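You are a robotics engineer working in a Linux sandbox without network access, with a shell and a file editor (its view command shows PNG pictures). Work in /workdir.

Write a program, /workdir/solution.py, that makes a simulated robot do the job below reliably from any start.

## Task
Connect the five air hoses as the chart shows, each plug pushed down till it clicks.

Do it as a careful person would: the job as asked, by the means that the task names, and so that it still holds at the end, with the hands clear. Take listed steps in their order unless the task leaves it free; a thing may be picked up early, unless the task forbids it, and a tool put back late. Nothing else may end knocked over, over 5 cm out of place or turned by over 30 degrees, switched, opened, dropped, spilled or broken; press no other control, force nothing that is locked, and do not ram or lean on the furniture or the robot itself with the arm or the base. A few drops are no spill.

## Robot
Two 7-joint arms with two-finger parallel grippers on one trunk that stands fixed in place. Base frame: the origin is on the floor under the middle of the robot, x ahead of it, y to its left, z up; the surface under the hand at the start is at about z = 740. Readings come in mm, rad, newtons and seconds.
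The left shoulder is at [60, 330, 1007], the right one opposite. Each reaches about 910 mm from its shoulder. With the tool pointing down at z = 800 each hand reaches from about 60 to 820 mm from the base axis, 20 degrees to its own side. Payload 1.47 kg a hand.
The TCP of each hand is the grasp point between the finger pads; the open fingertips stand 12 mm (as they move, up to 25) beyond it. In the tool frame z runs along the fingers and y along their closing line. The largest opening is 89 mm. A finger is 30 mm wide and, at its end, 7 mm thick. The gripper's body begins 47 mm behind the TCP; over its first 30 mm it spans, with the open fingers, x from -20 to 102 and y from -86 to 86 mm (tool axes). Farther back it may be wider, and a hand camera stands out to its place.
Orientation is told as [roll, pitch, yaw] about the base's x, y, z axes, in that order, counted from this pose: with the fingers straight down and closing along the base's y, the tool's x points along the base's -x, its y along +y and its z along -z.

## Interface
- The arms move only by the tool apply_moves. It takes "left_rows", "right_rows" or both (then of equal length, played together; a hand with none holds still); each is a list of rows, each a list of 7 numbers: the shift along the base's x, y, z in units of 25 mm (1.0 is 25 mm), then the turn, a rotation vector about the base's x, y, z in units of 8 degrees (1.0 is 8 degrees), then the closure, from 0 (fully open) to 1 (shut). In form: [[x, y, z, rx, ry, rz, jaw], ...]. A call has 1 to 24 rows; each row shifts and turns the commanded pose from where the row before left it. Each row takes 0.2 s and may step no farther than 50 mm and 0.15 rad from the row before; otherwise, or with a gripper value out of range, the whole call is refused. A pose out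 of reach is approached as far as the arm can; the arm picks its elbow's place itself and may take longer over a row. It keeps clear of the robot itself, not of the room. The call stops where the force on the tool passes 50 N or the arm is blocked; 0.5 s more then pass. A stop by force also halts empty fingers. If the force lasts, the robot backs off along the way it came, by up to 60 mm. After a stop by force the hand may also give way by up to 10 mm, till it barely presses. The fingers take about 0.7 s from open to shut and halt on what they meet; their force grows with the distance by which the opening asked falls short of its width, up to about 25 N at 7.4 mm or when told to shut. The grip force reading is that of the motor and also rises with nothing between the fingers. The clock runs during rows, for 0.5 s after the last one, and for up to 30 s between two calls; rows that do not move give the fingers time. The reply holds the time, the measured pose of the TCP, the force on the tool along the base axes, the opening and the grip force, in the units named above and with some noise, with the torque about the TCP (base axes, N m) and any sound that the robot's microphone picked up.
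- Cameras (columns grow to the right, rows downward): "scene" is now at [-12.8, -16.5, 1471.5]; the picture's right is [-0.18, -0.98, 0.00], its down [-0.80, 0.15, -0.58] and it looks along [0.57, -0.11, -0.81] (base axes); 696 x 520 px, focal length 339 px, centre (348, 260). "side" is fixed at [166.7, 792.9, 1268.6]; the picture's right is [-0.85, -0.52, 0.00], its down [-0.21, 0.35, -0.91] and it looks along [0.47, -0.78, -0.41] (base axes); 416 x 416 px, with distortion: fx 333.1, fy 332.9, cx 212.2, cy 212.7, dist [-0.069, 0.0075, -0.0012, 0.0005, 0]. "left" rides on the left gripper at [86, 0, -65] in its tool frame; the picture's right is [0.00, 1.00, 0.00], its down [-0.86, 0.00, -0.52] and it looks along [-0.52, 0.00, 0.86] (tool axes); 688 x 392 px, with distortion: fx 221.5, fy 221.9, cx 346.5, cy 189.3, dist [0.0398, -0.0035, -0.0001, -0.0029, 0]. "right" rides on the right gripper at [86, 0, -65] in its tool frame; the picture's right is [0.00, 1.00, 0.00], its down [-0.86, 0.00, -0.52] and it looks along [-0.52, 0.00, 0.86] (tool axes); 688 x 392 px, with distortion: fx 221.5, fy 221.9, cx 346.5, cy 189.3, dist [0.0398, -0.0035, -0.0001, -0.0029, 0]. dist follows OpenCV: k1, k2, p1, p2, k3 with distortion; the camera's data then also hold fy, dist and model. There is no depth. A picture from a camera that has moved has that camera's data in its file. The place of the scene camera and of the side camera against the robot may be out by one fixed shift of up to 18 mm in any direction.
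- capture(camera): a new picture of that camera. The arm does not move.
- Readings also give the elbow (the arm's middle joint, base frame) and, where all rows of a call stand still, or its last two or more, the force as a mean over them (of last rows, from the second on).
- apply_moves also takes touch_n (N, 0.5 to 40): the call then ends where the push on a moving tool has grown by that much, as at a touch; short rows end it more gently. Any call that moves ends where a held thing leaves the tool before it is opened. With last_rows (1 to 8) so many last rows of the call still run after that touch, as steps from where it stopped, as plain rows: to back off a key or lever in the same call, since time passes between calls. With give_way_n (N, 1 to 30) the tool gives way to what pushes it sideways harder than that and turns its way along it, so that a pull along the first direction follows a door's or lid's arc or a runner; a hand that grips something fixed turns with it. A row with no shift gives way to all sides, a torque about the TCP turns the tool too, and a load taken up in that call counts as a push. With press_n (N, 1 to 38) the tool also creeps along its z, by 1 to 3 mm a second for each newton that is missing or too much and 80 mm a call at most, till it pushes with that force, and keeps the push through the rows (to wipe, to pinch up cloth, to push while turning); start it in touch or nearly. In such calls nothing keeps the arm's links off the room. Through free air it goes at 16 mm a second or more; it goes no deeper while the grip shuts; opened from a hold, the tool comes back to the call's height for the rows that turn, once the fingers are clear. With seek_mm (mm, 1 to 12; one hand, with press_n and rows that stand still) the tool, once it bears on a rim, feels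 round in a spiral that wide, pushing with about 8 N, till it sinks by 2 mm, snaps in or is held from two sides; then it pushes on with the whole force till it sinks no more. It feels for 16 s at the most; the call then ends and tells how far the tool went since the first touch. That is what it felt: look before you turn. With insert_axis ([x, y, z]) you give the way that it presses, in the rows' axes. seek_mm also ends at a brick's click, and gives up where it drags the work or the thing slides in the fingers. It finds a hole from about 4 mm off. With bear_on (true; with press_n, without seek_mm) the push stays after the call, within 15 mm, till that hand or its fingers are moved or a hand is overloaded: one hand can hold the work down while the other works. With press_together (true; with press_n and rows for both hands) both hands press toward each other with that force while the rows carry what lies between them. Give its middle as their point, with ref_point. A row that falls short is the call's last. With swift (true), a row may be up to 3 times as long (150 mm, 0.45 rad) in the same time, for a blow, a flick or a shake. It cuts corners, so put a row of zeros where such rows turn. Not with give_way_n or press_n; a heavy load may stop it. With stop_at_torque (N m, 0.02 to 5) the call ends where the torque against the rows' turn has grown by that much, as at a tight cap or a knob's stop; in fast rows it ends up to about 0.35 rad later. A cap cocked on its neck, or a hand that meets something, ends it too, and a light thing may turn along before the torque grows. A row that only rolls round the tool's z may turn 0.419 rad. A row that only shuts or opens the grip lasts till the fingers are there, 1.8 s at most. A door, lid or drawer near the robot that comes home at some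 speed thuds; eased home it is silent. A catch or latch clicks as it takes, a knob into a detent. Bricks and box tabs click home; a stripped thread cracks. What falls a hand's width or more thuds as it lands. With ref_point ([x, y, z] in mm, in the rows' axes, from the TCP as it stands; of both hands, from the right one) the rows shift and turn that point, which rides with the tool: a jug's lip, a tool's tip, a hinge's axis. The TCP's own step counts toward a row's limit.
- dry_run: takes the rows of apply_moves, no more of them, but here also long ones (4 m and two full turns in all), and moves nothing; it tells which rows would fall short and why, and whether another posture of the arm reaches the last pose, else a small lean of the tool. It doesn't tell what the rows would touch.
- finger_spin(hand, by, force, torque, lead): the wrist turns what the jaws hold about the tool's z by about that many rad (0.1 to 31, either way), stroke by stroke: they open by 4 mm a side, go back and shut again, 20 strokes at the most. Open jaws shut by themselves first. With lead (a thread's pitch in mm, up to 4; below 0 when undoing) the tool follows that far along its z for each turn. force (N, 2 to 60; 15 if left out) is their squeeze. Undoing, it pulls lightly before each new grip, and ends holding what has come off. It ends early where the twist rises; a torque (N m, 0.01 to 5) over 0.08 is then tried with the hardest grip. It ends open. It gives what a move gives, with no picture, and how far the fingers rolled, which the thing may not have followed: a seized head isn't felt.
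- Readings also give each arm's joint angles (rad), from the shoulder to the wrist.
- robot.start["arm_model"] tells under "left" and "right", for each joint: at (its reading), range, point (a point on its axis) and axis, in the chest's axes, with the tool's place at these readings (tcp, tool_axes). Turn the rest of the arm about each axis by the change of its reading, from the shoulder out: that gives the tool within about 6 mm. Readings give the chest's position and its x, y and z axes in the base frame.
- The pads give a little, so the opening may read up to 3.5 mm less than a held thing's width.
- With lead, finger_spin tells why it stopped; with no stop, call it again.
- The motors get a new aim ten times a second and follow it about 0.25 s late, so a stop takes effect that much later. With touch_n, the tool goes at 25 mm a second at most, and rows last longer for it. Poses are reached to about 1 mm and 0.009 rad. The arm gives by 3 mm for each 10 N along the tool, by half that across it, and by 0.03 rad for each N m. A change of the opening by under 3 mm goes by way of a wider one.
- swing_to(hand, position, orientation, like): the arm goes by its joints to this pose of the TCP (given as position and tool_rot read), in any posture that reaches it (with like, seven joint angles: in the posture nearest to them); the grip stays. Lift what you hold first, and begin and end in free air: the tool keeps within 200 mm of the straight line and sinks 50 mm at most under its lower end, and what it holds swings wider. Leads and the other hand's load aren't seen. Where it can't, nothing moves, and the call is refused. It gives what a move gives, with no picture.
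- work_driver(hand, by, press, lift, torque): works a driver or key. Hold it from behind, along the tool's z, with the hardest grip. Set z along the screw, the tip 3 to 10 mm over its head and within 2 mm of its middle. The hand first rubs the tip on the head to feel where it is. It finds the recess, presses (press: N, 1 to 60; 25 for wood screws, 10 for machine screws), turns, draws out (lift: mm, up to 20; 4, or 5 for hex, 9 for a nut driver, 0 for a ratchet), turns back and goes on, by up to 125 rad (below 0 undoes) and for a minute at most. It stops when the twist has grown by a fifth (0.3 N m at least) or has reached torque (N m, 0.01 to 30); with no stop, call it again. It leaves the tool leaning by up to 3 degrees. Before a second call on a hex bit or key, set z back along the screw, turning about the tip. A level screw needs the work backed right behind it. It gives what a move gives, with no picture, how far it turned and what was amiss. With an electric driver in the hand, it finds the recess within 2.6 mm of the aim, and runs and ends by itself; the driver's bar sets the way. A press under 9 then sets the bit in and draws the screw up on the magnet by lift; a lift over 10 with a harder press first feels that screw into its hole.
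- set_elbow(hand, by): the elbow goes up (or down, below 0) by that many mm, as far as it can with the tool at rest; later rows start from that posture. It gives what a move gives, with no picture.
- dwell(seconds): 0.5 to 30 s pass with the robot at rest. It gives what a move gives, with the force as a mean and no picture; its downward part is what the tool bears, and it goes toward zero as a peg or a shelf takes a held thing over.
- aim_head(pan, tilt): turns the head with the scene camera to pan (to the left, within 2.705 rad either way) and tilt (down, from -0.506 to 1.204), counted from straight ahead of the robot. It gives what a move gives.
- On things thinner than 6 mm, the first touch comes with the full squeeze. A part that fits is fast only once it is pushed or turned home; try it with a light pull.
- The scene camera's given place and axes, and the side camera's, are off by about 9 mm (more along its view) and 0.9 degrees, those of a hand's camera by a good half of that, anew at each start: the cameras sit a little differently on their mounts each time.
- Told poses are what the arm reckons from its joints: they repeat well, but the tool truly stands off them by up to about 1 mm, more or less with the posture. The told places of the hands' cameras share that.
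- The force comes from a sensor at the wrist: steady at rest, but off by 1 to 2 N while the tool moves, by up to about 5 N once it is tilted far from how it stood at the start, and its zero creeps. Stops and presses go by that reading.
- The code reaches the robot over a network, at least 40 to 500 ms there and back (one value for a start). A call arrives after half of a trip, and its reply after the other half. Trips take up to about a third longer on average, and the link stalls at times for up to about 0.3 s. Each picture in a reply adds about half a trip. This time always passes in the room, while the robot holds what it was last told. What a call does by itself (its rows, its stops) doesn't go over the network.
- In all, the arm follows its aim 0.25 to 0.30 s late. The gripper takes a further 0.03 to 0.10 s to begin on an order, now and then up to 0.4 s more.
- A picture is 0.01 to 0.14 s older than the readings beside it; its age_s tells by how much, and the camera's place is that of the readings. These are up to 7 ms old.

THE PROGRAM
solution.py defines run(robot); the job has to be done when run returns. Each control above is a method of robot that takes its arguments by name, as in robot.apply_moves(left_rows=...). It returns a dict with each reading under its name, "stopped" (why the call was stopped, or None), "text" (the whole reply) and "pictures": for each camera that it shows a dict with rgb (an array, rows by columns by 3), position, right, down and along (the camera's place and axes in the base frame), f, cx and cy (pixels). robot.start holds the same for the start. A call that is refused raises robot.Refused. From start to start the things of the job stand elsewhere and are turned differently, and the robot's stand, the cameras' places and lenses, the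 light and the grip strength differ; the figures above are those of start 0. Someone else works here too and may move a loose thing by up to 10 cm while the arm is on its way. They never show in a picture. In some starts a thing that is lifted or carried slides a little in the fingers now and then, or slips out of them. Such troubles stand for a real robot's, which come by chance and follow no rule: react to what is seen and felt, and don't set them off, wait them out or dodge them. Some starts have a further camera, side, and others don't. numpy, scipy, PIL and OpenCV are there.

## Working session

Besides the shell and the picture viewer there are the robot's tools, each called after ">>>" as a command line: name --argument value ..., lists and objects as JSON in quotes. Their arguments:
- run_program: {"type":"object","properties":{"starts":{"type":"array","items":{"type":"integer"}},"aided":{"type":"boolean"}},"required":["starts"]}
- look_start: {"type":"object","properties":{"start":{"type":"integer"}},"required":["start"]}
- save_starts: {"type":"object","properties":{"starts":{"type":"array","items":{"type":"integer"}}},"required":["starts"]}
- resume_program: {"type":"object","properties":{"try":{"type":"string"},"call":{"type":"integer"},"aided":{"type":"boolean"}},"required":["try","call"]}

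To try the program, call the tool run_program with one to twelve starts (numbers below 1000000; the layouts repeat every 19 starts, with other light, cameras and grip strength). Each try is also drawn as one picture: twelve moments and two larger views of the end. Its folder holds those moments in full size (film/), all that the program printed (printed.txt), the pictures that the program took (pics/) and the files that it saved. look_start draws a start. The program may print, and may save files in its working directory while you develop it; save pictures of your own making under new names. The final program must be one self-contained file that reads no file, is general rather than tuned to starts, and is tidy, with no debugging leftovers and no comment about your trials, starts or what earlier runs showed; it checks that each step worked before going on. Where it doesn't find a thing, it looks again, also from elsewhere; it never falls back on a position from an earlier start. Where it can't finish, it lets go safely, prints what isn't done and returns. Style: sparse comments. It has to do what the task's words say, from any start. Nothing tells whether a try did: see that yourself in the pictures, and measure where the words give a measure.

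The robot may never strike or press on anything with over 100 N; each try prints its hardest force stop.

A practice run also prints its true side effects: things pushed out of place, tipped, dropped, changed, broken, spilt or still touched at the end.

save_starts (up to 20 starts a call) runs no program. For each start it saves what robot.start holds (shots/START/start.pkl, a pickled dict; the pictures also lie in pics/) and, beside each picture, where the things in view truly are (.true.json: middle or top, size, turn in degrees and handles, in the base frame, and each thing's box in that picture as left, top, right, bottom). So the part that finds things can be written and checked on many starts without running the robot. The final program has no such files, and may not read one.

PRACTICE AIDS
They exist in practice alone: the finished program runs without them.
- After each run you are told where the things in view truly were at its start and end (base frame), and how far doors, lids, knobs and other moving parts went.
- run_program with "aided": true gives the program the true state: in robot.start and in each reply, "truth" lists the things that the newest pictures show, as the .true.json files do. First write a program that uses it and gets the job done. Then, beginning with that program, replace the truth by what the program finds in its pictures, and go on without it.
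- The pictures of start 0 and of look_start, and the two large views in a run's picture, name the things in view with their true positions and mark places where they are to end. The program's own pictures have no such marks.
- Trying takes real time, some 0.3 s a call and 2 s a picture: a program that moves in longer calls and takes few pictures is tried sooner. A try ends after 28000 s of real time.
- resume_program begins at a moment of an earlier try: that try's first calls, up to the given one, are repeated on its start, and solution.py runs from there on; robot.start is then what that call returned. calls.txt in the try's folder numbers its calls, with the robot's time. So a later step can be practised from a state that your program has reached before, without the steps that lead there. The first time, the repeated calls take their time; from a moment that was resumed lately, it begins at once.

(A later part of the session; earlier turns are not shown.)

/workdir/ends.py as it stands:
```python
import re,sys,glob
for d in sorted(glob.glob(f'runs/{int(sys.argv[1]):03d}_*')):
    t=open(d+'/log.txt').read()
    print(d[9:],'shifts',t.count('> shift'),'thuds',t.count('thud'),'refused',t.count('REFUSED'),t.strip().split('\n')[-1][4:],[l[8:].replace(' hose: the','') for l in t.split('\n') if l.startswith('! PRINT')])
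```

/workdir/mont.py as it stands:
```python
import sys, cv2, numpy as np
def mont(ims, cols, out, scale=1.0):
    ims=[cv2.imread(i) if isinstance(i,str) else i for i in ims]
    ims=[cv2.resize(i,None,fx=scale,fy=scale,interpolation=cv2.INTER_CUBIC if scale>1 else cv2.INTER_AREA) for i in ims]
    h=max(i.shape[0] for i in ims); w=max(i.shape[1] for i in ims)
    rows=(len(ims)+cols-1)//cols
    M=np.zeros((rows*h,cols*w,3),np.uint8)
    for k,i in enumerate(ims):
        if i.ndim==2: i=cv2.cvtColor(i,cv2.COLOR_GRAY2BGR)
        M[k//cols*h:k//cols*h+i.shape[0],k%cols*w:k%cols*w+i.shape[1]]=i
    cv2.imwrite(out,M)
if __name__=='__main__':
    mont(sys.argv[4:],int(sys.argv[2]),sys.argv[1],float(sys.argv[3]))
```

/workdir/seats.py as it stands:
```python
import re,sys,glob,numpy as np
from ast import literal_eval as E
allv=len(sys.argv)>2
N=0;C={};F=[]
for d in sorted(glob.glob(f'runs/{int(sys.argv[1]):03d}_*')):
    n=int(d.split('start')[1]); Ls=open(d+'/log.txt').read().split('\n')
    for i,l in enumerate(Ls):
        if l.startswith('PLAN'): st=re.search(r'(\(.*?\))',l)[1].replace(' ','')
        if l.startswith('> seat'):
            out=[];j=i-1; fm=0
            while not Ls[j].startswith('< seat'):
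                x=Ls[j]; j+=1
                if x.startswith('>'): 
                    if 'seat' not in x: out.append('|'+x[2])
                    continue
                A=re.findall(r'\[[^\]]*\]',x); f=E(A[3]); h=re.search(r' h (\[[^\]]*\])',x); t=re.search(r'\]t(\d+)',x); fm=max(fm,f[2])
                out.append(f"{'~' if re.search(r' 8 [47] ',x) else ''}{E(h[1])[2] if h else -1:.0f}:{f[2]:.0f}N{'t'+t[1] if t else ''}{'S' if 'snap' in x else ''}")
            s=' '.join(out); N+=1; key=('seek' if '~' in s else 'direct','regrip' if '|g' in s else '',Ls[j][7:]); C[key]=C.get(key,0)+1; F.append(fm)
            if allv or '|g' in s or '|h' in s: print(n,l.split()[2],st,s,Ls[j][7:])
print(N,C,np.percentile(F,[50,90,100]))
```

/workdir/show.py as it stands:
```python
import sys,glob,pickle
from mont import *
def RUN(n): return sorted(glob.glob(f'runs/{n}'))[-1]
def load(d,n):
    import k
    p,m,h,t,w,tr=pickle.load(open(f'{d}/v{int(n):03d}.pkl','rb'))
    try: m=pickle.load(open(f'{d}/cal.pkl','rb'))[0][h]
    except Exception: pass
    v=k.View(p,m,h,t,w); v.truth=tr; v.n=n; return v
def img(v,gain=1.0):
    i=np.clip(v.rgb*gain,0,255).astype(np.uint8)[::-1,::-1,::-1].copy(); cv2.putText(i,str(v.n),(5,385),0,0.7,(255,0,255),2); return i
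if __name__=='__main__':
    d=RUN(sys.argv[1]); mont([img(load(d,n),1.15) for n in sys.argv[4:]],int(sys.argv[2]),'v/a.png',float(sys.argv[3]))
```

View /workdir/v/a.png

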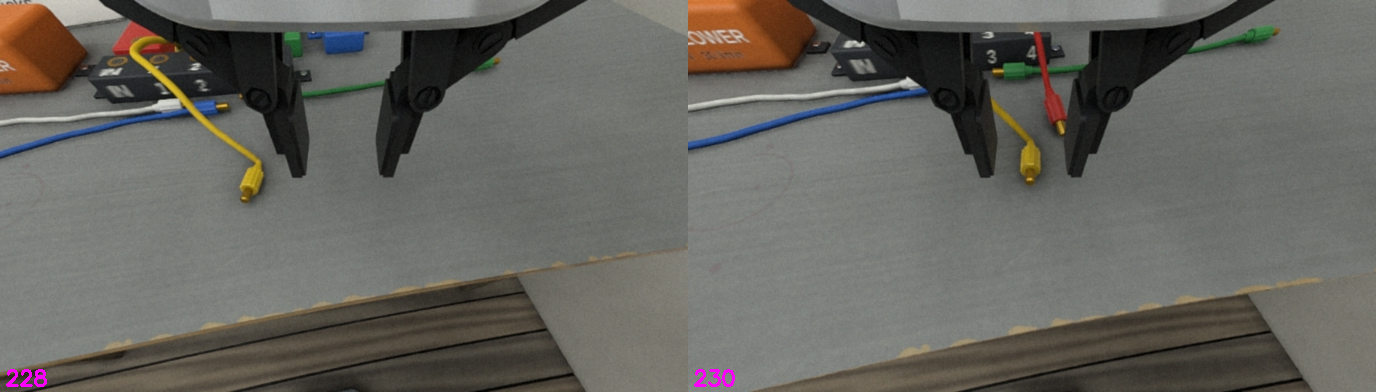

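>>> run_program --starts '[572,579,580,582,583,584,585,586,587,588]'

```text
start 572: the program ran to its end; ended at 645 s after 381 calls; force stops 0; side effects: none; picture: runs/011_start572/film.png
truly, at the start (base frame, mm): white air hose middle [618.0, 236.0, 744.0]; white hose plug middle [616.0, 392.0, 748.0], turned -180.0 degrees; white hose plug middle [618.0, 81.0, 748.0], turned -179.0 degrees; green air hose middle [628.0, -172.0, 744.0]; green hose plug middle [622.0, -17.0, 748.0], turned 178.0 degrees; green hose plug middle [637.0, -328.0, 748.0], turned 6.0 degrees; red air hose middle [454.0, -124.0, 744.0]; red hose plug middle [412.0, 26.0, 748.0], turned -164.0 degrees; red hose plug middle [495.0, -274.0, 748.0], turned -164.0 degrees; blue air hose middle [555.0, 208.0, 744.0]; blue hose plug middle [530.0, 362.0, 748.0], turned -171.0 degrees; blue hose plug middle [581.0, 55.0, 748.0], turned -171.0 degrees; yellow air hose middle [584.0, -11.0, 747.0]; yellow hose plug middle [505.0, 123.0, 748.0], turned 27.0 degrees; yellow hose plug middle [660.0, -146.0, 748.0], turned -135.0 degrees
truly, at the end (base frame, mm): white air hose middle [702.0, 193.0, 876.0]; white hose plug middle [715.0, 263.0, 811.0], turned -13.0 degrees; white hose plug middle [679.0, 142.0, 782.0], turned 159.0 degrees; green air hose middle [703.0, 14.0, 853.0]; green hose plug middle [678.0, 96.0, 782.0], turned 151.0 degrees; green hose plug middle [745.0, -50.0, 776.0], turned -117.0 degrees; red air hose middle [714.0, 92.0, 860.0]; red hose plug middle [745.0, 140.0, 776.0], turned -18.0 degrees; red hose plug middle [679.0, 50.0, 782.0], turned 35.0 degrees; blue air hose middle [710.0, -71.0, 855.0]; blue hose plug middle [678.0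, 4.0, 782.0], turned 78.0 degrees; blue hose plug middle [745.0, -145.0, 777.0], turned 167.0 degrees; yellow air hose middle [720.0, 17.0, 858.0]; yellow hose plug middle [745.0, 45.0, 777.0], turned -17.0 degrees; yellow hose plug middle [678.0, -42.0, 782.0], turned 143.0 degrees

start 579: the program ran to its end; ended at 681 s after 381 calls; force stops 0; side effects: none; picture: runs/011_start579/film.png
truly, at the start (base frame, mm): white air hose middle [614.0, 289.0, 744.0]; white hose plug middle [619.0, 444.0, 748.0], turned -2.0 degrees; white hose plug middle [607.0, 133.0, 748.0], turned 168.0 degrees; green air hose middle [480.0, -23.0, 744.0]; green hose plug middle [473.0, 132.0, 748.0], turned -177.0 degrees; green hose plug middle [486.0, -179.0, 748.0], turned -177.0 degrees; red air hose middle [569.0, -137.0, 744.0]; red hose plug middle [567.0, 18.0, 748.0], turned -179.0 degrees; red hose plug middle [572.0, -293.0, 748.0], turned -179.0 degrees; blue air hose middle [557.0, 308.0, 747.0]; blue hose plug middle [525.0, 458.0, 748.0], turned -176.0 degrees; blue hose plug middle [624.0, 169.0, 749.0], turned 12.0 degrees; yellow air hose middle [570.0, 97.0, 745.0]; yellow hose plug middle [630.0, 241.0, 748.0], turned -42.0 degrees; yellow hose plug middle [519.0, -50.0, 748.0], turned 166.0 degrees
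truly, at the end (base frame, mm): white air hose middle [693.0, 250.0, 875.0]; white hose plug middle [679.0, 192.0, 782.0], turned -34.0 degrees; white hose plug middle [715.0, 313.0, 811.0], turned -147.0 degrees; green air hose middle [712.0, 72.0, 855.0]; green hose plug middle [678.0, 146.0, 782.0], turned 123.0 degrees; green hose plug middle [745.0, 0.0, 776.0], turned -119.0 degrees; red air hose middle [713.0, 141.0, 859.0]; red hose plug middle [745.0, 190.0, 776.0], turned -22.0 degrees; red hose plug middle [678.0, 100.0, 782.0], turned 59.0 degrees; blue air hose middle [711.0, -21.0, 855.0]; blue hose plug middle [678.0, 54.0, 782.0], turned 89.0 degrees; blue hose plug middle [745.0, -95.0, 777.0], turned -108.0 degrees; yellow air hose middle [724.0, 66.0, 857.0]; yellow hose plug middle [678.0, 8.0, 782.0], turned 12.0 degrees; yellow hose plug middle [745.0, 95.0, 777.0], turned -160.0 degrees

start 580: the program ran to its end; ended at 1125 s after 646 calls; force stops 0; side effects: none; picture: runs/011_start580/film.png
truly, at the start (base frame, mm): white air hose middle [601.0, 129.0, 744.0]; white hose plug middle [596.0, 284.0, 748.0], turned -178.0 degrees; white hose plug middle [604.0, -27.0, 748.0], turned -178.0 degrees; green air hose middle [469.0, -186.0, 747.0]; green hose plug middle [398.0, -48.0, 748.0], turned -149.0 degrees; green hose plug middle [517.0, -332.0, 748.0], turned 11.0 degrees; red air hose middle [594.0, -282.0, 744.0]; red hose plug middle [561.0, -130.0, 748.0], turned -168.0 degrees; red hose plug middle [625.0, -434.0, 748.0], turned -168.0 degrees; blue air hose middle [471.0, 48.0, 744.0]; blue hose plug middle [493.0, 202.0, 748.0], turned 171.0 degrees; blue hose plug middle [448.0, -106.0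, 748.0], turned 171.0 degrees; yellow air hose middle [479.0, -106.0, 744.0]; yellow hose plug middle [512.0, 45.0, 748.0], turned 169.0 degrees; yellow hose plug middle [465.0, -261.0, 748.0], turned -177.0 degrees
truly, at the end (base frame, mm): white air hose middle [700.0, 92.0, 876.0]; white hose plug middle [716.0, 163.0, 811.0], turned -31.0 degrees; white hose plug middle [678.0, 41.0, 783.0], turned 171.0 degrees; green air hose middle [710.0, -81.0, 851.0]; green hose plug middle [678.0, -4.0, 782.0], turned 130.0 degrees; green hose plug middle [745.0, -150.0, 776.0], turned 50.0 degrees; red air hose middle [715.0, -8.0, 860.0]; red hose plug middle [745.0, 40.0, 776.0], turned -9.0 degrees; red hose plug middle [679.0, -50.0, 782.0], turned 64.0 degrees; blue air hose middle [718.0, -169.0, 854.0]; blue hose plug middle [678.0, -96.0, 782.0], turned 102.0 degrees; blue hose plug middle [745.0, -245.0, 776.0], turned -154.0 degrees; yellow air hose middle [711.0, -128.0, 847.0]; yellow hose plug middle [745.0, -55.0, 776.0], turned -29.0 degrees; yellow hose plug middle [678.0, -142.0, 782.0], turned 94.0 degrees
yellow hose: the fingers did not close on the plug alone
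yellow hose: the plug did not click
yellow hose: the plug did not click
yellow hose: the plug did not click
yellow hose: the plug did not click
green hose: the plug did not click
red hose: the plug does not lie as it was seen

start 582: the program ran to its end; ended at 688 s after 420 calls; force stops 0; side effects: none; picture: runs/011_start582/film.png
truly, at the start (base frame, mm): white air hose middle [525.0, 134.0, 744.0]; white hose plug middle [541.0, 288.0, 748.0], turned 174.0 degrees; white hose plug middle [508.0, -21.0, 748.0], turned 174.0 degrees; green air hose middle [515.0, -295.0, 744.0]; green hose plug middle [513.0, -140.0, 748.0], turned -179.0 degrees; green hose plug middle [516.0, -451.0, 748.0], turned -179.0 degrees; red air hose middle [369.0, -242.0, 744.0]; red hose plug middle [371.0, -87.0, 748.0], turned 0.0 degrees; red hose plug middle [365.0, -398.0, 748.0], turned 178.0 degrees; blue air hose middle [436.0, 108.0, 744.0]; blue hose plug middle [421.0, 263.0, 748.0], turned -178.0 degrees; blue hose plug middle [451.0, -47.0, 748.0], turned -175.0 degrees; yellow air hose middle [367.0, -67.0, 746.0]; yellow hose plug middle [317.0, 76.0, 748.0], turned 34.0 degrees; yellow hose plug middle [356.0, -217.0, 748.0], turned -178.0 degrees
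truly, at the end (base frame, mm): white air hose middle [603.0, 90.0, 875.0]; white hose plug middle [615.0, 163.0, 810.0], turned -25.0 degrees; white hose plug middle [579.0, 41.0, 782.0], turned 168.0 degrees; green air hose middle [604.0, -84.0, 854.0]; green hose plug middle [578.0, -4.0, 782.0], turned 156.0 degrees; green hose plug middle [645.0, -150.0, 777.0], turned -121.0 degrees; red air hose middle [613.0, -11.0, 860.0]; red hose plug middle [645.0, 40.0, 777.0], turned -21.0 degrees; red hose plug middle [579.0, -50.0, 782.0], turned 59.0 degrees; blue air hose middle [610.0, -173.0, 855.0]; blue hose plug middle [579.0, -96.0, 783.0], turned 54.0 degrees; blue hose plug middle [645.0, -245.0, 776.0], turned -160.0 degrees; yellow air hose middle [622.0, -88.0, 858.0]; yellow hose plug middle [645.0, -55.0, 776.0], turned -18.0 degrees; yellow hose plug middle [578.0, -142.0, 783.0], turned 59.0 degrees
red hose: the plug did not click
white hose: the plug did not click

start 583: the program ran to its end; ended at 681 s after 538 calls; force stops 0; side effects: none; picture: runs/011_start583/film.png
truly, at the start (base frame, mm): white air hose middle [572.0, 206.0, 744.0]; white hose plug middle [586.0, 361.0, 748.0], turned 175.0 degrees; white hose plug middle [557.0, 51.0, 748.0], turned 175.0 degrees; green air hose middle [563.0, -175.0, 744.0]; green hose plug middle [559.0, -19.0, 748.0], turned -178.0 degrees; green hose plug middle [567.0, -330.0, 748.0], turned -178.0 degrees; red air hose middle [500.0, -214.0, 744.0]; red hose plug middle [511.0, -59.0, 748.0], turned 176.0 degrees; red hose plug middle [488.0, -369.0, 748.0], turned 176.0 degrees; blue air hose middle [430.0, 178.0, 744.0]; blue hose plug middle [424.0, 333.0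, 748.0], turned -178.0 degrees; blue hose plug middle [435.0, 22.0, 748.0], turned -178.0 degrees; yellow air hose middle [476.0, -24.0, 744.0]; yellow hose plug middle [477.0, 132.0, 748.0], turned -180.0 degrees; yellow hose plug middle [475.0, -180.0, 748.0], turned 180.0 degrees
truly, at the end (base frame, mm): white air hose middle [651.0, 141.0, 876.0]; white hose plug middle [665.0, 212.0, 810.0], turned -16.0 degrees; white hose plug middle [629.0, 92.0, 783.0], turned 135.0 degrees; green air hose middle [654.0, -37.0, 854.0]; green hose plug middle [628.0, 45.0, 782.0], turned 119.0 degrees; green hose plug middle [695.0, -100.0, 777.0], turned -123.0 degrees; red air hose middle [664.0, 39.0, 861.0]; red hose plug middle [695.0, 89.0, 776.0], turned -2.0 degrees; red hose plug middle [629.0, 0.0, 783.0], turned 31.0 degrees; blue air hose middle [655.0, -126.0, 854.0]; blue hose plug middle [695.0, -195.0, 777.0], turned -37.0 degrees; blue hose plug middle [627.0, -47.0, 782.0], turned 94.0 degrees; yellow air hose middle [667.0, -37.0, 857.0]; yellow hose plug middle [695.0, -5.0, 776.0], turned -14.0 degrees; yellow hose plug middle [628.0, -92.0, 782.0], turned 40.0 degrees

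start 584: the program ran to its end; ended at 1489 s after 1013 calls; force stops 0; side effects: none; picture: runs/011_start584/film.png
truly, at the start (base frame, mm): white air hose middle [512.0, 162.0, 744.0]; white hose plug middle [510.0, 318.0, 748.0], turned -179.0 degrees; white hose plug middle [513.0, 7.0, 748.0], turned -179.0 degrees; green air hose middle [529.0, -238.0, 744.0]; green hose plug middle [518.0, -83.0, 748.0], turned -176.0 degrees; green hose plug middle [539.0, -393.0, 748.0], turned -176.0 degrees; red air hose middle [390.0, -139.0, 744.0]; red hose plug middle [347.0, 11.0, 748.0], turned 19.0 degrees; red hose plug middle [436.0, -287.0, 748.0], turned -164.0 degrees; blue air hose middle [408.0, 44.0, 747.0]; blue hose plug middle [462.0, 189.0, 748.0], turned -19.0 degrees; blue hose plug middle [341.0, -97.0, 748.0], turned 172.0 degrees; yellow air hose middle [404.0, 21.0, 744.0]; yellow hose plug middle [380.0, 174.0, 748.0], turned 3.0 degrees; yellow hose plug middle [430.0, -131.0, 748.0], turned -170.0 degrees
truly, at the end (base frame, mm): white air hose middle [598.0, 93.0, 875.0]; white hose plug middle [615.0, 163.0, 810.0], turned -8.0 degrees; white hose plug middle [579.0, 42.0, 782.0], turned 80.0 degrees; green air hose middle [562.0, -88.0, 806.0]; green hose plug middle [438.0, -30.0, 749.0], turned 68.0 degrees; green hose plug middle [645.0, -150.0, 777.0], turned -164.0 degrees; red air hose middle [629.0, -24.0, 854.0]; red hose plug middle [645.0, 40.0, 777.0], turned -13.0 degrees; red hose plug middle [578.0, -50.0, 782.0], turned 78.0 degrees; blue air hose middle [614.0, -171.0, 854.0]; blue hose plug middle [578.0, -96.0, 782.0], turned 103.0 degrees; blue hose plug middle [645.0, -245.0,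 776.0], turned 143.0 degrees; yellow air hose middle [609.0, -91.0, 858.0]; yellow hose plug middle [645.0, -55.0, 776.0], turned -165.0 degrees; yellow hose plug middle [578.0, -142.0, 782.0], turned 135.0 degrees
yellow hose: the fingers did not close on the plug alone
yellow hose: the fingers did not close on the plug alone
yellow hose: the fingers met something beside the plug
yellow hose: the fingers met something beside the plug
green hose: the fingers did not close on the plug alone
green hose: the plug did not click
green hose: the plug did not click
green hose: the plug slipped out of the fingers
green hose: no loose plug was found
green hose: no loose plug was found
green hose: the fingers did not close on the plug alone
green hose: the fingers did not close on the plug alone
green hose: the plug did not click
green hose: the fingers did not close on the plug alone
green hose: the fingers did not close on the plug alone
green hose: the fingers did not close on the plug alone
Not done: the green hose is not plugged into 1

start 585: the program ran to its end; ended at 586 s after 343 calls; force stops 0; side effects: none; picture: runs/011_start585/film.png
truly, at the start (base frame, mm): white air hose middle [556.0, 278.0, 744.0]; white hose plug middle [549.0, 433.0, 748.0], turned -177.0 degrees; white hose plug middle [562.0, 122.0, 748.0], turned -177.0 degrees; green air hose middle [506.0, -98.0, 747.0]; green hose plug middle [441.0, 43.0, 748.0], turned 24.0 degrees; green hose plug middle [565.0, -242.0, 748.0], turned -160.0 degrees; red air hose middle [497.0, -107.0, 744.0]; red hose plug middle [512.0, 48.0, 748.0], turned -4.0 degrees; red hose plug middle [499.0, -262.0, 748.0], turned -171.0 degrees; blue air hose middle [488.0, 317.0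, 744.0]; blue hose plug middle [482.0, 473.0, 748.0], turned -178.0 degrees; blue hose plug middle [495.0, 162.0, 748.0], turned -178.0 degrees; yellow air hose middle [459.0, 99.0, 751.0]; yellow hose plug middle [474.0, 251.0, 748.0], turned 1.0 degrees; yellow hose plug middle [394.0, -36.0, 749.0], turned 154.0 degrees
truly, at the end (base frame, mm): white air hose middle [650.0, 241.0, 876.0]; white hose plug middle [665.0, 312.0, 810.0], turned -10.0 degrees; white hose plug middle [628.0, 191.0, 782.0], turned 151.0 degrees; green air hose middle [664.0, 73.0, 855.0]; green hose plug middle [628.0, 145.0, 782.0], turned 125.0 degrees; green hose plug middle [695.0, 0.0, 776.0], turned -129.0 degrees; red air hose middle [666.0, 140.0, 860.0]; red hose plug middle [696.0, 190.0, 776.0], turned -10.0 degrees; red hose plug middle [629.0, 99.0, 782.0], turned 36.0 degrees; blue air hose middle [660.0, -22.0, 854.0]; blue hose plug middle [629.0, 54.0, 782.0], turned 59.0 degrees; blue hose plug middle [695.0, -95.0, 776.0], turned -160.0 degrees; yellow air hose middle [672.0, 66.0, 856.0]; yellow hose plug middle [628.0, 8.0, 782.0], turned 137.0 degrees; yellow hose plug middle [695.0, 95.0, 776.0], turned -162.0 degrees

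start 586: the program ran to its end; ended at 670 s after 365 calls; force stops 0; side effects: none; picture: runs/011_start586/film.png
truly, at the start (base frame, mm): white air hose middle [549.0, 209.0, 744.0]; white hose plug middle [551.0, 364.0, 748.0], turned 179.0 degrees; white hose plug middle [546.0, 53.0, 748.0], turned 179.0 degrees; green air hose middle [587.0, -229.0, 744.0]; green hose plug middle [562.0, -76.0, 748.0], turned -171.0 degrees; green hose plug middle [612.0, -383.0, 748.0], turned -170.0 degrees; red air hose middle [517.0, -194.0, 744.0]; red hose plug middle [512.0, -39.0, 748.0], turned -178.0 degrees; red hose plug middle [521.0, -350.0, 748.0], turned -178.0 degrees; blue air hose middle [436.0, 144.0, 744.0]; blue hose plug middle [450.0, 299.0, 748.0], turned 175.0 degrees; blue hose plug middle [422.0, -11.0, 748.0], turned 175.0 degrees; yellow air hose middle [472.0, 49.0, 744.0]; yellow hose plug middle [467.0, 205.0, 748.0], turned -178.0 degrees; yellow hose plug middle [476.0, -106.0, 748.0], turned -178.0 degrees
truly, at the end (base frame, mm): white air hose middle [651.0, 143.0, 875.0]; white hose plug middle [665.0, 213.0, 810.0], turned -20.0 degrees; white hose plug middle [629.0, 92.0, 782.0], turned 123.0 degrees; green air hose middle [655.0, -33.0, 855.0]; green hose plug middle [628.0, 46.0, 782.0], turned 168.0 degrees; green hose plug middle [695.0, -100.0, 777.0], turned -110.0 degrees; red air hose middle [664.0, 42.0, 860.0]; red hose plug middle [696.0, 90.0, 776.0], turned -23.0 degrees; red hose plug middle [628.0, 0.0, 782.0], turned 57.0 degrees; blue air hose middle [659.0, -121.0, 855.0]; blue hose plug middle [628.0, -46.0, 782.0], turned 69.0 degrees; blue hose plug middle [695.0, -195.0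, 777.0], turned -154.0 degrees; yellow air hose middle [669.0, -35.0, 857.0]; yellow hose plug middle [695.0, -5.0, 776.0], turned -29.0 degrees; yellow hose plug middle [628.0, -92.0, 782.0], turned 86.0 degrees
white hose: the fingers met something beside the plug

start 587: the program ran to its end; ended at 716 s after 422 calls; force stops 0; side effects: none; picture: runs/011_start587/film.png
truly, at the start (base frame, mm): white air hose middle [621.0, 246.0, 744.0]; white hose plug middle [642.0, 400.0, 748.0], turned 172.0 degrees; white hose plug middle [599.0, 92.0, 748.0], turned 172.0 degrees; green air hose middle [613.0, -178.0, 744.0]; green hose plug middle [609.0, -23.0, 748.0], turned -178.0 degrees; green hose plug middle [616.0, -334.0, 748.0], turned -178.0 degrees; red air hose middle [470.0, -54.0, 744.0]; red hose plug middle [450.0, 100.0, 748.0], turned -171.0 degrees; red hose plug middle [490.0, -208.0, 748.0], turned -172.0 degrees; blue air hose middle [540.0, 179.0, 744.0]; blue hose plug middle [531.0, 335.0, 748.0], turned -178.0 degrees; blue hose plug middle [549.0, 24.0, 748.0], turned -179.0 degrees; yellow air hose middle [530.0, 105.0, 747.0]; yellow hose plug middle [588.0, 248.0, 748.0], turned -53.0 degrees; yellow hose plug middle [494.0, -46.0, 748.0], turned 173.0 degrees
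truly, at the end (base frame, mm): white air hose middle [703.0, 191.0, 875.0]; white hose plug middle [715.0, 263.0, 810.0], turned -11.0 degrees; white hose plug middle [679.0, 142.0, 782.0], turned 145.0 degrees; green air hose middle [708.0, 18.0, 855.0]; green hose plug middle [678.0, 96.0, 782.0], turned 168.0 degrees; green hose plug middle [745.0, -50.0, 776.0], turned -123.0 degrees; red air hose middle [713.0, 90.0, 860.0]; red hose plug middle [745.0, 140.0, 777.0], turned 14.0 degrees; red hose plug middle [678.0, 49.0, 782.0], turned 60.0 degrees; blue air hose middle [709.0, -72.0, 854.0]; blue hose plug middle [678.0, 4.0, 782.0], turned 67.0 degrees; blue hose plug middle [745.0, -145.0, 776.0], turned -164.0 degrees; yellow air hose middle [719.0, 16.0, 857.0]; yellow hose plug middle [745.0, 45.0, 777.0], turned -30.0 degrees; yellow hose plug middle [678.0, -42.0, 782.0], turned 79.0 degrees
red hose: the plug did not click
red hose: no hand can get at the plug

start 588: the program ran to its end; ended at 821 s after 578 calls; force stops 0; side effects: none; picture: runs/011_start588/film.png
truly, at the start (base frame, mm): white air hose middle [489.0, -7.0, 748.0]; white hose plug middle [521.0, 145.0, 749.0], turned -107.0 degrees; white hose plug middle [456.0, -159.0, 749.0], turned -100.0 degrees; green air hose middle [602.0, -296.0, 746.0]; green hose plug middle [604.0, -141.0, 748.0], turned 180.0 degrees; green hose plug middle [599.0, -452.0, 749.0], turned -100.0 degrees; red air hose middle [593.0, -361.0, 744.0]; red hose plug middle [563.0, -208.0, 748.0], turned -169.0 degrees; red hose plug middle [621.0, -513.0, 748.0], turned -169.0 degrees; blue air hose middle [510.0, 92.0, 744.0]; blue hose plug middle [483.0, 245.0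, 748.0], turned -169.0 degrees; blue hose plug middle [537.0, -61.0, 748.0], turned -170.0 degrees; yellow air hose middle [484.0, -124.0, 744.0]; yellow hose plug middle [446.0, 26.0, 748.0], turned 15.0 degrees; yellow hose plug middle [523.0, -275.0, 748.0], turned -166.0 degrees
truly, at the end (base frame, mm): white air hose middle [698.0, 42.0, 877.0]; white hose plug middle [715.0, 113.0, 811.0], turned -26.0 degrees; white hose plug middle [679.0, -8.0, 783.0], turned 124.0 degrees; green air hose middle [700.0, -136.0, 853.0]; green hose plug middle [678.0, -54.0, 782.0], turned 146.0 degrees; green hose plug middle [745.0, -201.0, 776.0], turned -84.0 degrees; red air hose middle [707.0, -54.0, 859.0]; red hose plug middle [744.0, -10.0, 776.0], turned 93.0 degrees; red hose plug middle [677.0, -100.0, 782.0], turned 9.0 degrees; blue air hose middle [705.0, -224.0, 853.0]; blue hose plug middle [745.0, -295.0, 776.0], turned 13.0 degrees; blue hose plug middle [677.0, -146.0, 782.0], turned 10.0 degrees; yellow air hose middle [718.0, -138.0, 858.0]; yellow hose plug middle [745.0, -105.0, 776.0], turned -16.0 degrees; yellow hose plug middle [678.0, -192.0, 782.0], turned 91.0 degrees
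blue hose: the fingers met something beside the plug
```

```bash
cd /workdir; python3 ends.py 11 | cut -c1-110; python3 seats.py 11; ./S 11 584 0 1100 150 | sed 's/ err 999//g' | head -150
```

```text
start572 shifts 2 thuds 0 refused 0 real 1102.80 cpu 39.16 calls 381 []
start579 shifts 2 thuds 0 refused 0 real 1042.52 cpu 40.15 calls 381 []
start580 shifts 5 thuds 0 refused 5 real 2652.52 cpu 59.02 calls 641 ['94 yellow fingers did not close on the 
start582 shifts 1 thuds 0 refused 0 real 1137.13 cpu 39.88 calls 420 ['265 red plug did not click', '376 white
start583 shifts 3 thuds 0 refused 6 real 1205.78 cpu 42.01 calls 532 []
start584 shifts 14 thuds 0 refused 0 real 3307.63 cpu 97.60 calls 1013 ['113 yellow fingers did not close on t
start585 shifts 0 thuds 0 refused 0 real 995.77 cpu 34.27 calls 343 []
start586 shifts 1 thuds 0 refused 0 real 1101.60 cpu 37.89 calls 365 ['303 white fingers met something beside 
start587 shifts 2 thuds 0 refused 0 real 1309.07 cpu 42.60 calls 422 ['271 red plug did not click', '304 red h
start588 shifts 2 thuds 0 refused 12 real 1493.69 cpu 45.68 calls 566 ['177 blue fingers met something beside 
580 113 (0,0) 32:0N 24:1N ~18:1N |p 18:5N 17:9N 17:12N 17:16N 17:18N 17:20N 16:23N 15:24N 14:13N |h 14:4N False
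580 166 (0,0) 32:0N 21:3N |p 19:6N 19:8N 17:9N 17:13N 17:16N 16:19N 16:20N 16:24N 16:13N |h 16:5N False
580 217 (0,-10) 32:0N 21:4N ~14:9N |p 14:12N 14:16N 14:18N 13:21N 13:24N 12:25N 12:13N |h 12:4N False
580 249 (0,0) 32:0N 30:1N ~27:9N ~17:9N |p 15:12N 15:12N 14:13N 13:15N 11:16N 9:16N 8:21N 7:24N 8:13N |h 8:5N False
580 330 (0,0) 32:0N 26:1N ~19:-0N |p 19:2N 18:4N 18:6N 18:8N 18:9N 17:11N 17:12N 16:14N 16:10N |h 16:3N False
582 252 (0,0) 33:-1N 22:-0N ~15:-2N |p 15:5N 14:10N 14:13N 14:17N 13:21N 12:24N 13:10N |h 14:-0N False
582 362 (25,0) 33:-0N 23:0N ~18:-1N |p 18:4N 18:9N 17:11N 16:15N 16:17N 15:20N 14:24N 12:8N |h 12:-2N False
584 285 (0,0) 32:1N 28:1N ~17:6N |p 17:9N 17:12N 16:15N 15:16N 9:13N 8:18N 7:22N 7:29N 8:12N |h 8:2N False
584 319 (0,5) 32:0N 22:1N ~18:8N |p 17:8N 16:9N 15:12N 14:13N 13:15N 12:17N 9:17N 7:21N 7:11N |h 7:4N False
584 787 (0,-5) 32:1N 28:2N ~17:6N |p 16:11N 15:13N 12:13N 12:17N 12:19N 12:23N 12:28N 12:14N |h 12:5N False
587 256 (0,0) 32:0N 26:1N ~19:-1N |p 18:3N 18:4N 17:7N 17:9N 17:11N 16:13N 16:15N 16:16N 15:12N |h 15:4N False
111 {('seek', '', 'True'): 62, ('direct', '', 'True'): 38, ('seek', '', 'False'): 10, ('direct', '', 'False'): 1} [11.8 20.7 28.9]
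> survey 0
CAL [578.3,-50.4,773.4] [1.24,-6.49,6.38,0.0,0.01,-0.01] [1.94,-0.21,5.78,-0.0,-0.0,-0.0]
< find_ends (380,173,749 w97 d-5 m.98) (430,-130,749 w-83 d-6 m.97)
PLAN r Grasp (0, 0) (380,173,749 w97 d-5 m.98) cost 29.67 29.67 [[442,107,821,119,50],[503,45,828,140,90],[645,-55,813,140,90]]
< take (380,175,748 w97 d-1 m.98)
> seat 70
< seat True
< find_ends (418,-131,748 w-136 d4 m.97)
NOPLAN 9.29 130
PLAN r Pinch (-40, 0) (418,-131,748 w-136 d4 m.97) cost 69.37 69.37 [[502,-149,792,-147,57],[502,-149,788,-147,57]]
> shift 87 yellow['4']
< take (418,-131,748 w-136 d4 m.96)
< find_ends (462,-186,749 w-117 d11 m.98)
PLAN r Grasp (0, -10) (462,-186,749 w-117 d11 m.98) cost 144.24 144.24 [[483,-162,824,-153,58],[503,-142,834,-180,90],[578,-142,819,-180,90]]
! PRINT 113 yellow hose: the fingers did not close on the plug alone
< find_ends (465,-203,749 w-109 d9 m.97)
NOPLAN 6.77 208.00
PLAN r Pinch (-40, 0) (465,-203,749 w-109 d9 m.97) cost 103.89 103.89 [[478,-76,796,-173,57],[478,-76,791,-173,57]]
> shift 123 yellow['4']
< take (465,-202,748 w-109 d3 m.96)
< find_ends (407,-108,748 w-152 d-0 m.98)
NOPLAN 5.51 332.80
PLAN r Pinch (-40, 0) (407,-108,748 w-152 d-0 m.98) cost 70.91 70.91 [[502,-149,788,-147,57],[502,-149,785,-147,57]]
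> shift 142 yellow['4']
< take (408,-108,748 w-153 d2 m.96)
< find_ends (466,-182,750 w-112 d19 m.98)
PLAN l Grasp (0, 0) (466,-182,750 w-112 d19 m.98) cost 67.22 67.22 [[485,-161,825,-146,62],[503,-142,834,-180,90],[578,-142,819,-180,90]]
! PRINT 170 yellow hose: the fingers did not close on the plug alone
< find_ends (478,-197,749 w-96 d8 m.98)
PLAN r Grasp (0, -5) (478,-197,749 w-96 d8 m.98) cost 226.07 226.07 [[491,-168,824,-141,57],[503,-142,834,-180,90],[578,-142,819,-180,90]]
! PRINT 188 yellow hose: the fingers met something beside the plug
< find_ends (478,-198,748 w-101 d1 m.99)
PLAN r Grasp (0, -5) (478,-198,748 w-101 d1 m.99) cost 314.45 314.45 [[491,-169,823,-143,53],[503,-142,834,-180,90],[578,-142,819,-180,90]]
! PRINT 204 yellow hose: the fingers met something beside the plug
< find_ends (539,-402,747 w-87 d0 m.95)
PLAN r Grasp (0, 0) (539,-402,747 w-87 d0 m.95) cost 88.45 88.45 [[521,-325,820,-129,53],[503,-250,828,-170,90],[645,-150,813,-170,90]]
< take (540,-402,748 w-87 d-2 m.96)
> seat 227
< seat True
< find_ends (530,-64,759 w163 d53 m.98)
NOPLAN 9.00 130
PLAN r Pinch (-40, 0) (530,-64,759 w163 d53 m.98) cost 66.96 66.96 [[489,-62,834,151,57],[489,-62,817,151,57]]
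> shift 240 green['1']
< take (530,-64,759 w161 d50 m.97)
< find_ends (462,-36,751 w151 d21 m.83)
PLAN r Grasp (25, 0) (462,-36,751 w151 d21 m.83) cost 20.06 20.06 [[484,-21,825,165,63],[503,-5,833,180,90],[578,-4,818,180,90]]
! PRINT 266 green hose: the fingers did not close on the plug alone
< find_ends (454,-32,750 w152 d15 m.88)
PLAN r Grasp (0, 0) (454,-32,750 w152 d15 m.88) cost 43.44 43.44 [[480,-44,825,166,60],[503,-55,833,180,90],[578,-4,818,180,90]]
< take (453,-32,749 w152 d15 m.89)
> seat 285
< seat False
> put_back 297
! PRINT 300 green hose: the plug did not click
< find_ends (445,-25,749 w150 d10 m.88)
PLAN r Grasp (0, 5) (445,-25,749 w150 d10 m.88) cost 110.17 110.17 [[475,-41,824,167,57],[503,-55,833,180,90],[578,-4,818,180,90]]
< take (444,-25,749 w150 d17 m.87)
> seat 319
< seat False
> put_back 331
! PRINT 334 green hose: the plug did not click
< find_ends (450,-26,749 w154 d14 m.94)
PLAN r Grasp (0, 0) (450,-26,749 w154 d14 m.94) cost 154.72 154.72 [[478,-41,825,167,60],[503,-55,833,180,90],[578,-4,818,180,90]]
< take (449,-26,750 w153 d18 m.95)
! PRINT 352 green hose: the plug slipped out of the fingers
! PRINT 394 green hose: no loose plug was found
! PRINT 435 green hose: no loose plug was found
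< find_ends (444,-202,749 w-120 d-6 m.99) (501,88,748 w102 d7 m.98)
PLAN r Grasp (0, 5) (444,-202,749 w-120 d-6 m.99) cost 39.04 39.04 [[408,-276,820,-115,57],[503,-345,828,-160,90],[645,-245,813,-160,90]]
< take (444,-202,750 w-121 d-8 m.99)
> seat 454
< seat True
< find_ends (512,-108,756 w171 d40 m.98)
PLAN r Grasp (0, 0) (512,-108,756 w171 d40 m.98) cost 4.96 4.96 [[509,-103,829,176,73],[503,-96,834,180,90],[578,-96,819,180,90]]
< take (512,-108,756 w171 d39 m.98)
> seat 480
< seat True
< find_ends (347,7,748 w102 d-3 m.98) (436,-289,748 w-72 d-2 m.98)
PLAN r Grasp (0, 0) (347,7,748 w102 d-3 m.98) cost 23.08 23.08 [[426,47,820,131,51],[503,89,828,160,90],[645,39,813,160,90]]
< take (346,7,748 w102 d-1 m.99)
> seat 507
< seat True
< find_ends (489,-120,756 w-142 d37 m.98)
PLAN r Grasp (0, 0) (489,-120,756 w-142 d37 m.98) cost 8.59 8.59 [[497,-85,828,-161,71],[503,-50,833,-180,90],[578,-50,818,-180,90]]
< take (489,-120,756 w-142 d37 m.99)
> seat 529
< seat True
< find_ends (510,300,748 w89 d-2 m.96) (502,-2,761 w-95 d-45 m.82)
PLAN l Grasp (0, -10) (510,300,748 w89 d-2 m.96) cost 79.62 79.62 [[338,249,820,79,57],[503,212,862,160,90],[615,162,847,160,90]]
< take (510,299,750 w89 d1 m.96)
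> seat 558
< seat True
< find_ends (528,26,760 w-172 d56 m.92)
NOPLAN 9.00 130
PLAN l Pinch (-40, 0) (528,26,760 w-172 d56 m.92) cost 76.70 76.70 [[485,54,836,-140,57],[485,54,818,-140,57]]
> shift 579 white['IN']
< take (527,26,760 w-176 d51 m.91)
< find_ends (462,25,759 w-137 d48 m.95)
PLAN l Grasp (0, 0) (462,25,759 w-137 d48 m.95) cost 5.75 5.75 [[483,34,830,-159,75],[503,41,833,-180,90],[578,41,818,-180,90]]
< take (461,25,760 w-136 d48 m.93)
> seat 607
< seat True
> inspect 617
< find_ends (427,-154,749 w-92 d12 m.98) (560,100,751 w22 d-3 m.97)
NOPLAN 2.79 130
PLAN l Pinch (-40, 180) (560,100,751 w22 d-3 m.97) cost 45.41 45.41 [[489,121,789,257,57],[489,121,783,257,57]]
> shift 641 yellow['yellow', '4']
< take (559,100,750 w24 d-4 m.96)
< find_ends (430,-135,749 w-102 d-6 m.97) (509,158,748 w52 d-5 m.96)
PLAN l Grasp (0, 0) (509,158,748 w52 d-5 m.96) cost 142.27 142.27 [[505,100,821,101,50],[503,45,828,150,90],[645,-55,813,150,90]]
< take (509,158,749 w52 d-1 m.98)
> seat 670
< seat True
< find_ends (470,-139,752 w-104 d24 m.98)
PLAN l Grasp (0, 0) (470,-139,752 w-104 d24 m.98) cost 7.03 7.03 [[487,-139,826,-142,65],[503,-142,834,-180,90],[578,-142,819,-180,90]]
< take (470,-140,752 w-105 d24 m.99)
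> seat 703
< seat True
< find_ends (457,-28,750 w156 d16 m.95)
NOPLAN 3.35 130
PLAN r Pinch (-4, 0) (457,-28,750 w156 d16 m.95) cost 138.89 138.89 [[501,-23,792,139,57],[501,-23,786,139,57]]
> shift 725 green['1']
< take (457,-28,750 w157 d19 m.95)
< find_ends (483,-5,751 w142 d23 m.94)
PLAN r Grasp (-25, 0) (483,-5,751 w142 d23 m.94) cost 37.57 37.57 [[494,-6,826,161,64],[503,-5,833,180,90],[578,-4,818,180,90]]
! PRINT 751 green hose: the fingers did not close on the plug alone
< find_ends (484,-0,751 w143 d24 m.93)
PLAN r Grasp (-25, 0) (484,-0,751 w143 d24 m.93) cost 96.79 96.79 [[495,-28,826,162,64],[503,-55,833,180,90],[578,-4,818,180,90]]
! PRINT 768 green hose: the fingers did not close on the plug alone
< find_ends (473,8,749 w136 d15 m.95)
PLAN r Grasp (0, -5) (473,8,749 w136 d15 m.95) cost 186.42 186.42 [[489,-24,824,155,60],[503,-55,833,180,90],[578,-4,818,180,90]]
< take (471,8,750 w136 d17 m.95)
> seat 787
< seat False
> put_back 798
! PRINT 801 green hose: the plug did not click
< find_ends (468,13,748 w135 d-4 m.95)
NOPLAN 9.00 208.00
PLAN r Pinch (-4, 0) (468,13,748 w135 d-4 m.95) cost 55.60 55.60 [[472,-52,788,151,57],[472,-52,785,151,57]]
> shift 811 green['1']
< take (468,12,748 w134 d3 m.93)
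< find_ends (456,-41,750 w163 d17 m.94)
NOPLAN 3.23 332.80
PLAN r Pinch (12, 0) (456,-41,750 w163 d17 m.94) cost 180.26 180.26 [[490,-13,787,139,57],[490,-13,782,139,57]]
> shift 830 green['1']
< take (455,-41,750 w163 d19 m.94)
< find_ends (478,-1,749 w143 d15 m.94)
PLAN r Grasp (0, -5) (478,-1,749 w143 d15 m.94) cost 423.60 423.60 [[492,-29,824,159,60],[503,-55,833,180,90],[578,-4,818,180,90]]
! PRINT 856 green hose: the fingers did not close on the plug alone
> inspect 858
```

```bash
cd /workdir && ls runs/011_start584 | grep -E '^v(0[5-9]|1[0-9]|2[0-9]|3[0-5])' | sed 's/v//; s/.pkl//' | tr '\n' ' '; python3 show.py 011_start584 3 0.72 59 83 104 109 166 236 239 257 262
```

```text
051 054 057 063 065 082 085 089 091 1002 1005 1008 101 1011 104 108 110 118 121 125 127 137 140 144 146 156 159 165 167 177 180 184 186 193 196 200 202 209 212 215 219 221 235 238 242 244 254 257 261 263 271 274 278 280 305 308 312 314 339 342 346 348 357 Traceback (most recent call last):
  File "/workdir/show.py", line 13, in <module>
    d=RUN(sys.argv[1]); mont([img(load(d,n),1.15) for n in sys.argv[4:]],int(sys.argv[2]),'v/a.png',float(sys.argv[3]))
                                  ~~~~^^^^^
  File "/workdir/show.py", line 6, in load
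    p,m,h,t,w,tr=pickle.load(open(f'{d}/v{int(n):03d}.pkl','rb'))
                             ~~~~^^^^^^^^^^^^^^^^^^^^^^^^^^^^^^^
FileNotFoundError: [Errno 2] No such file or directory: 'runs/011_start584/v059.pkl'
```

```bash
cd /workdir && python3 show.py 011_start584 2 1 54 85 110 167 238 257 263 280
```

```text
(no output)
```

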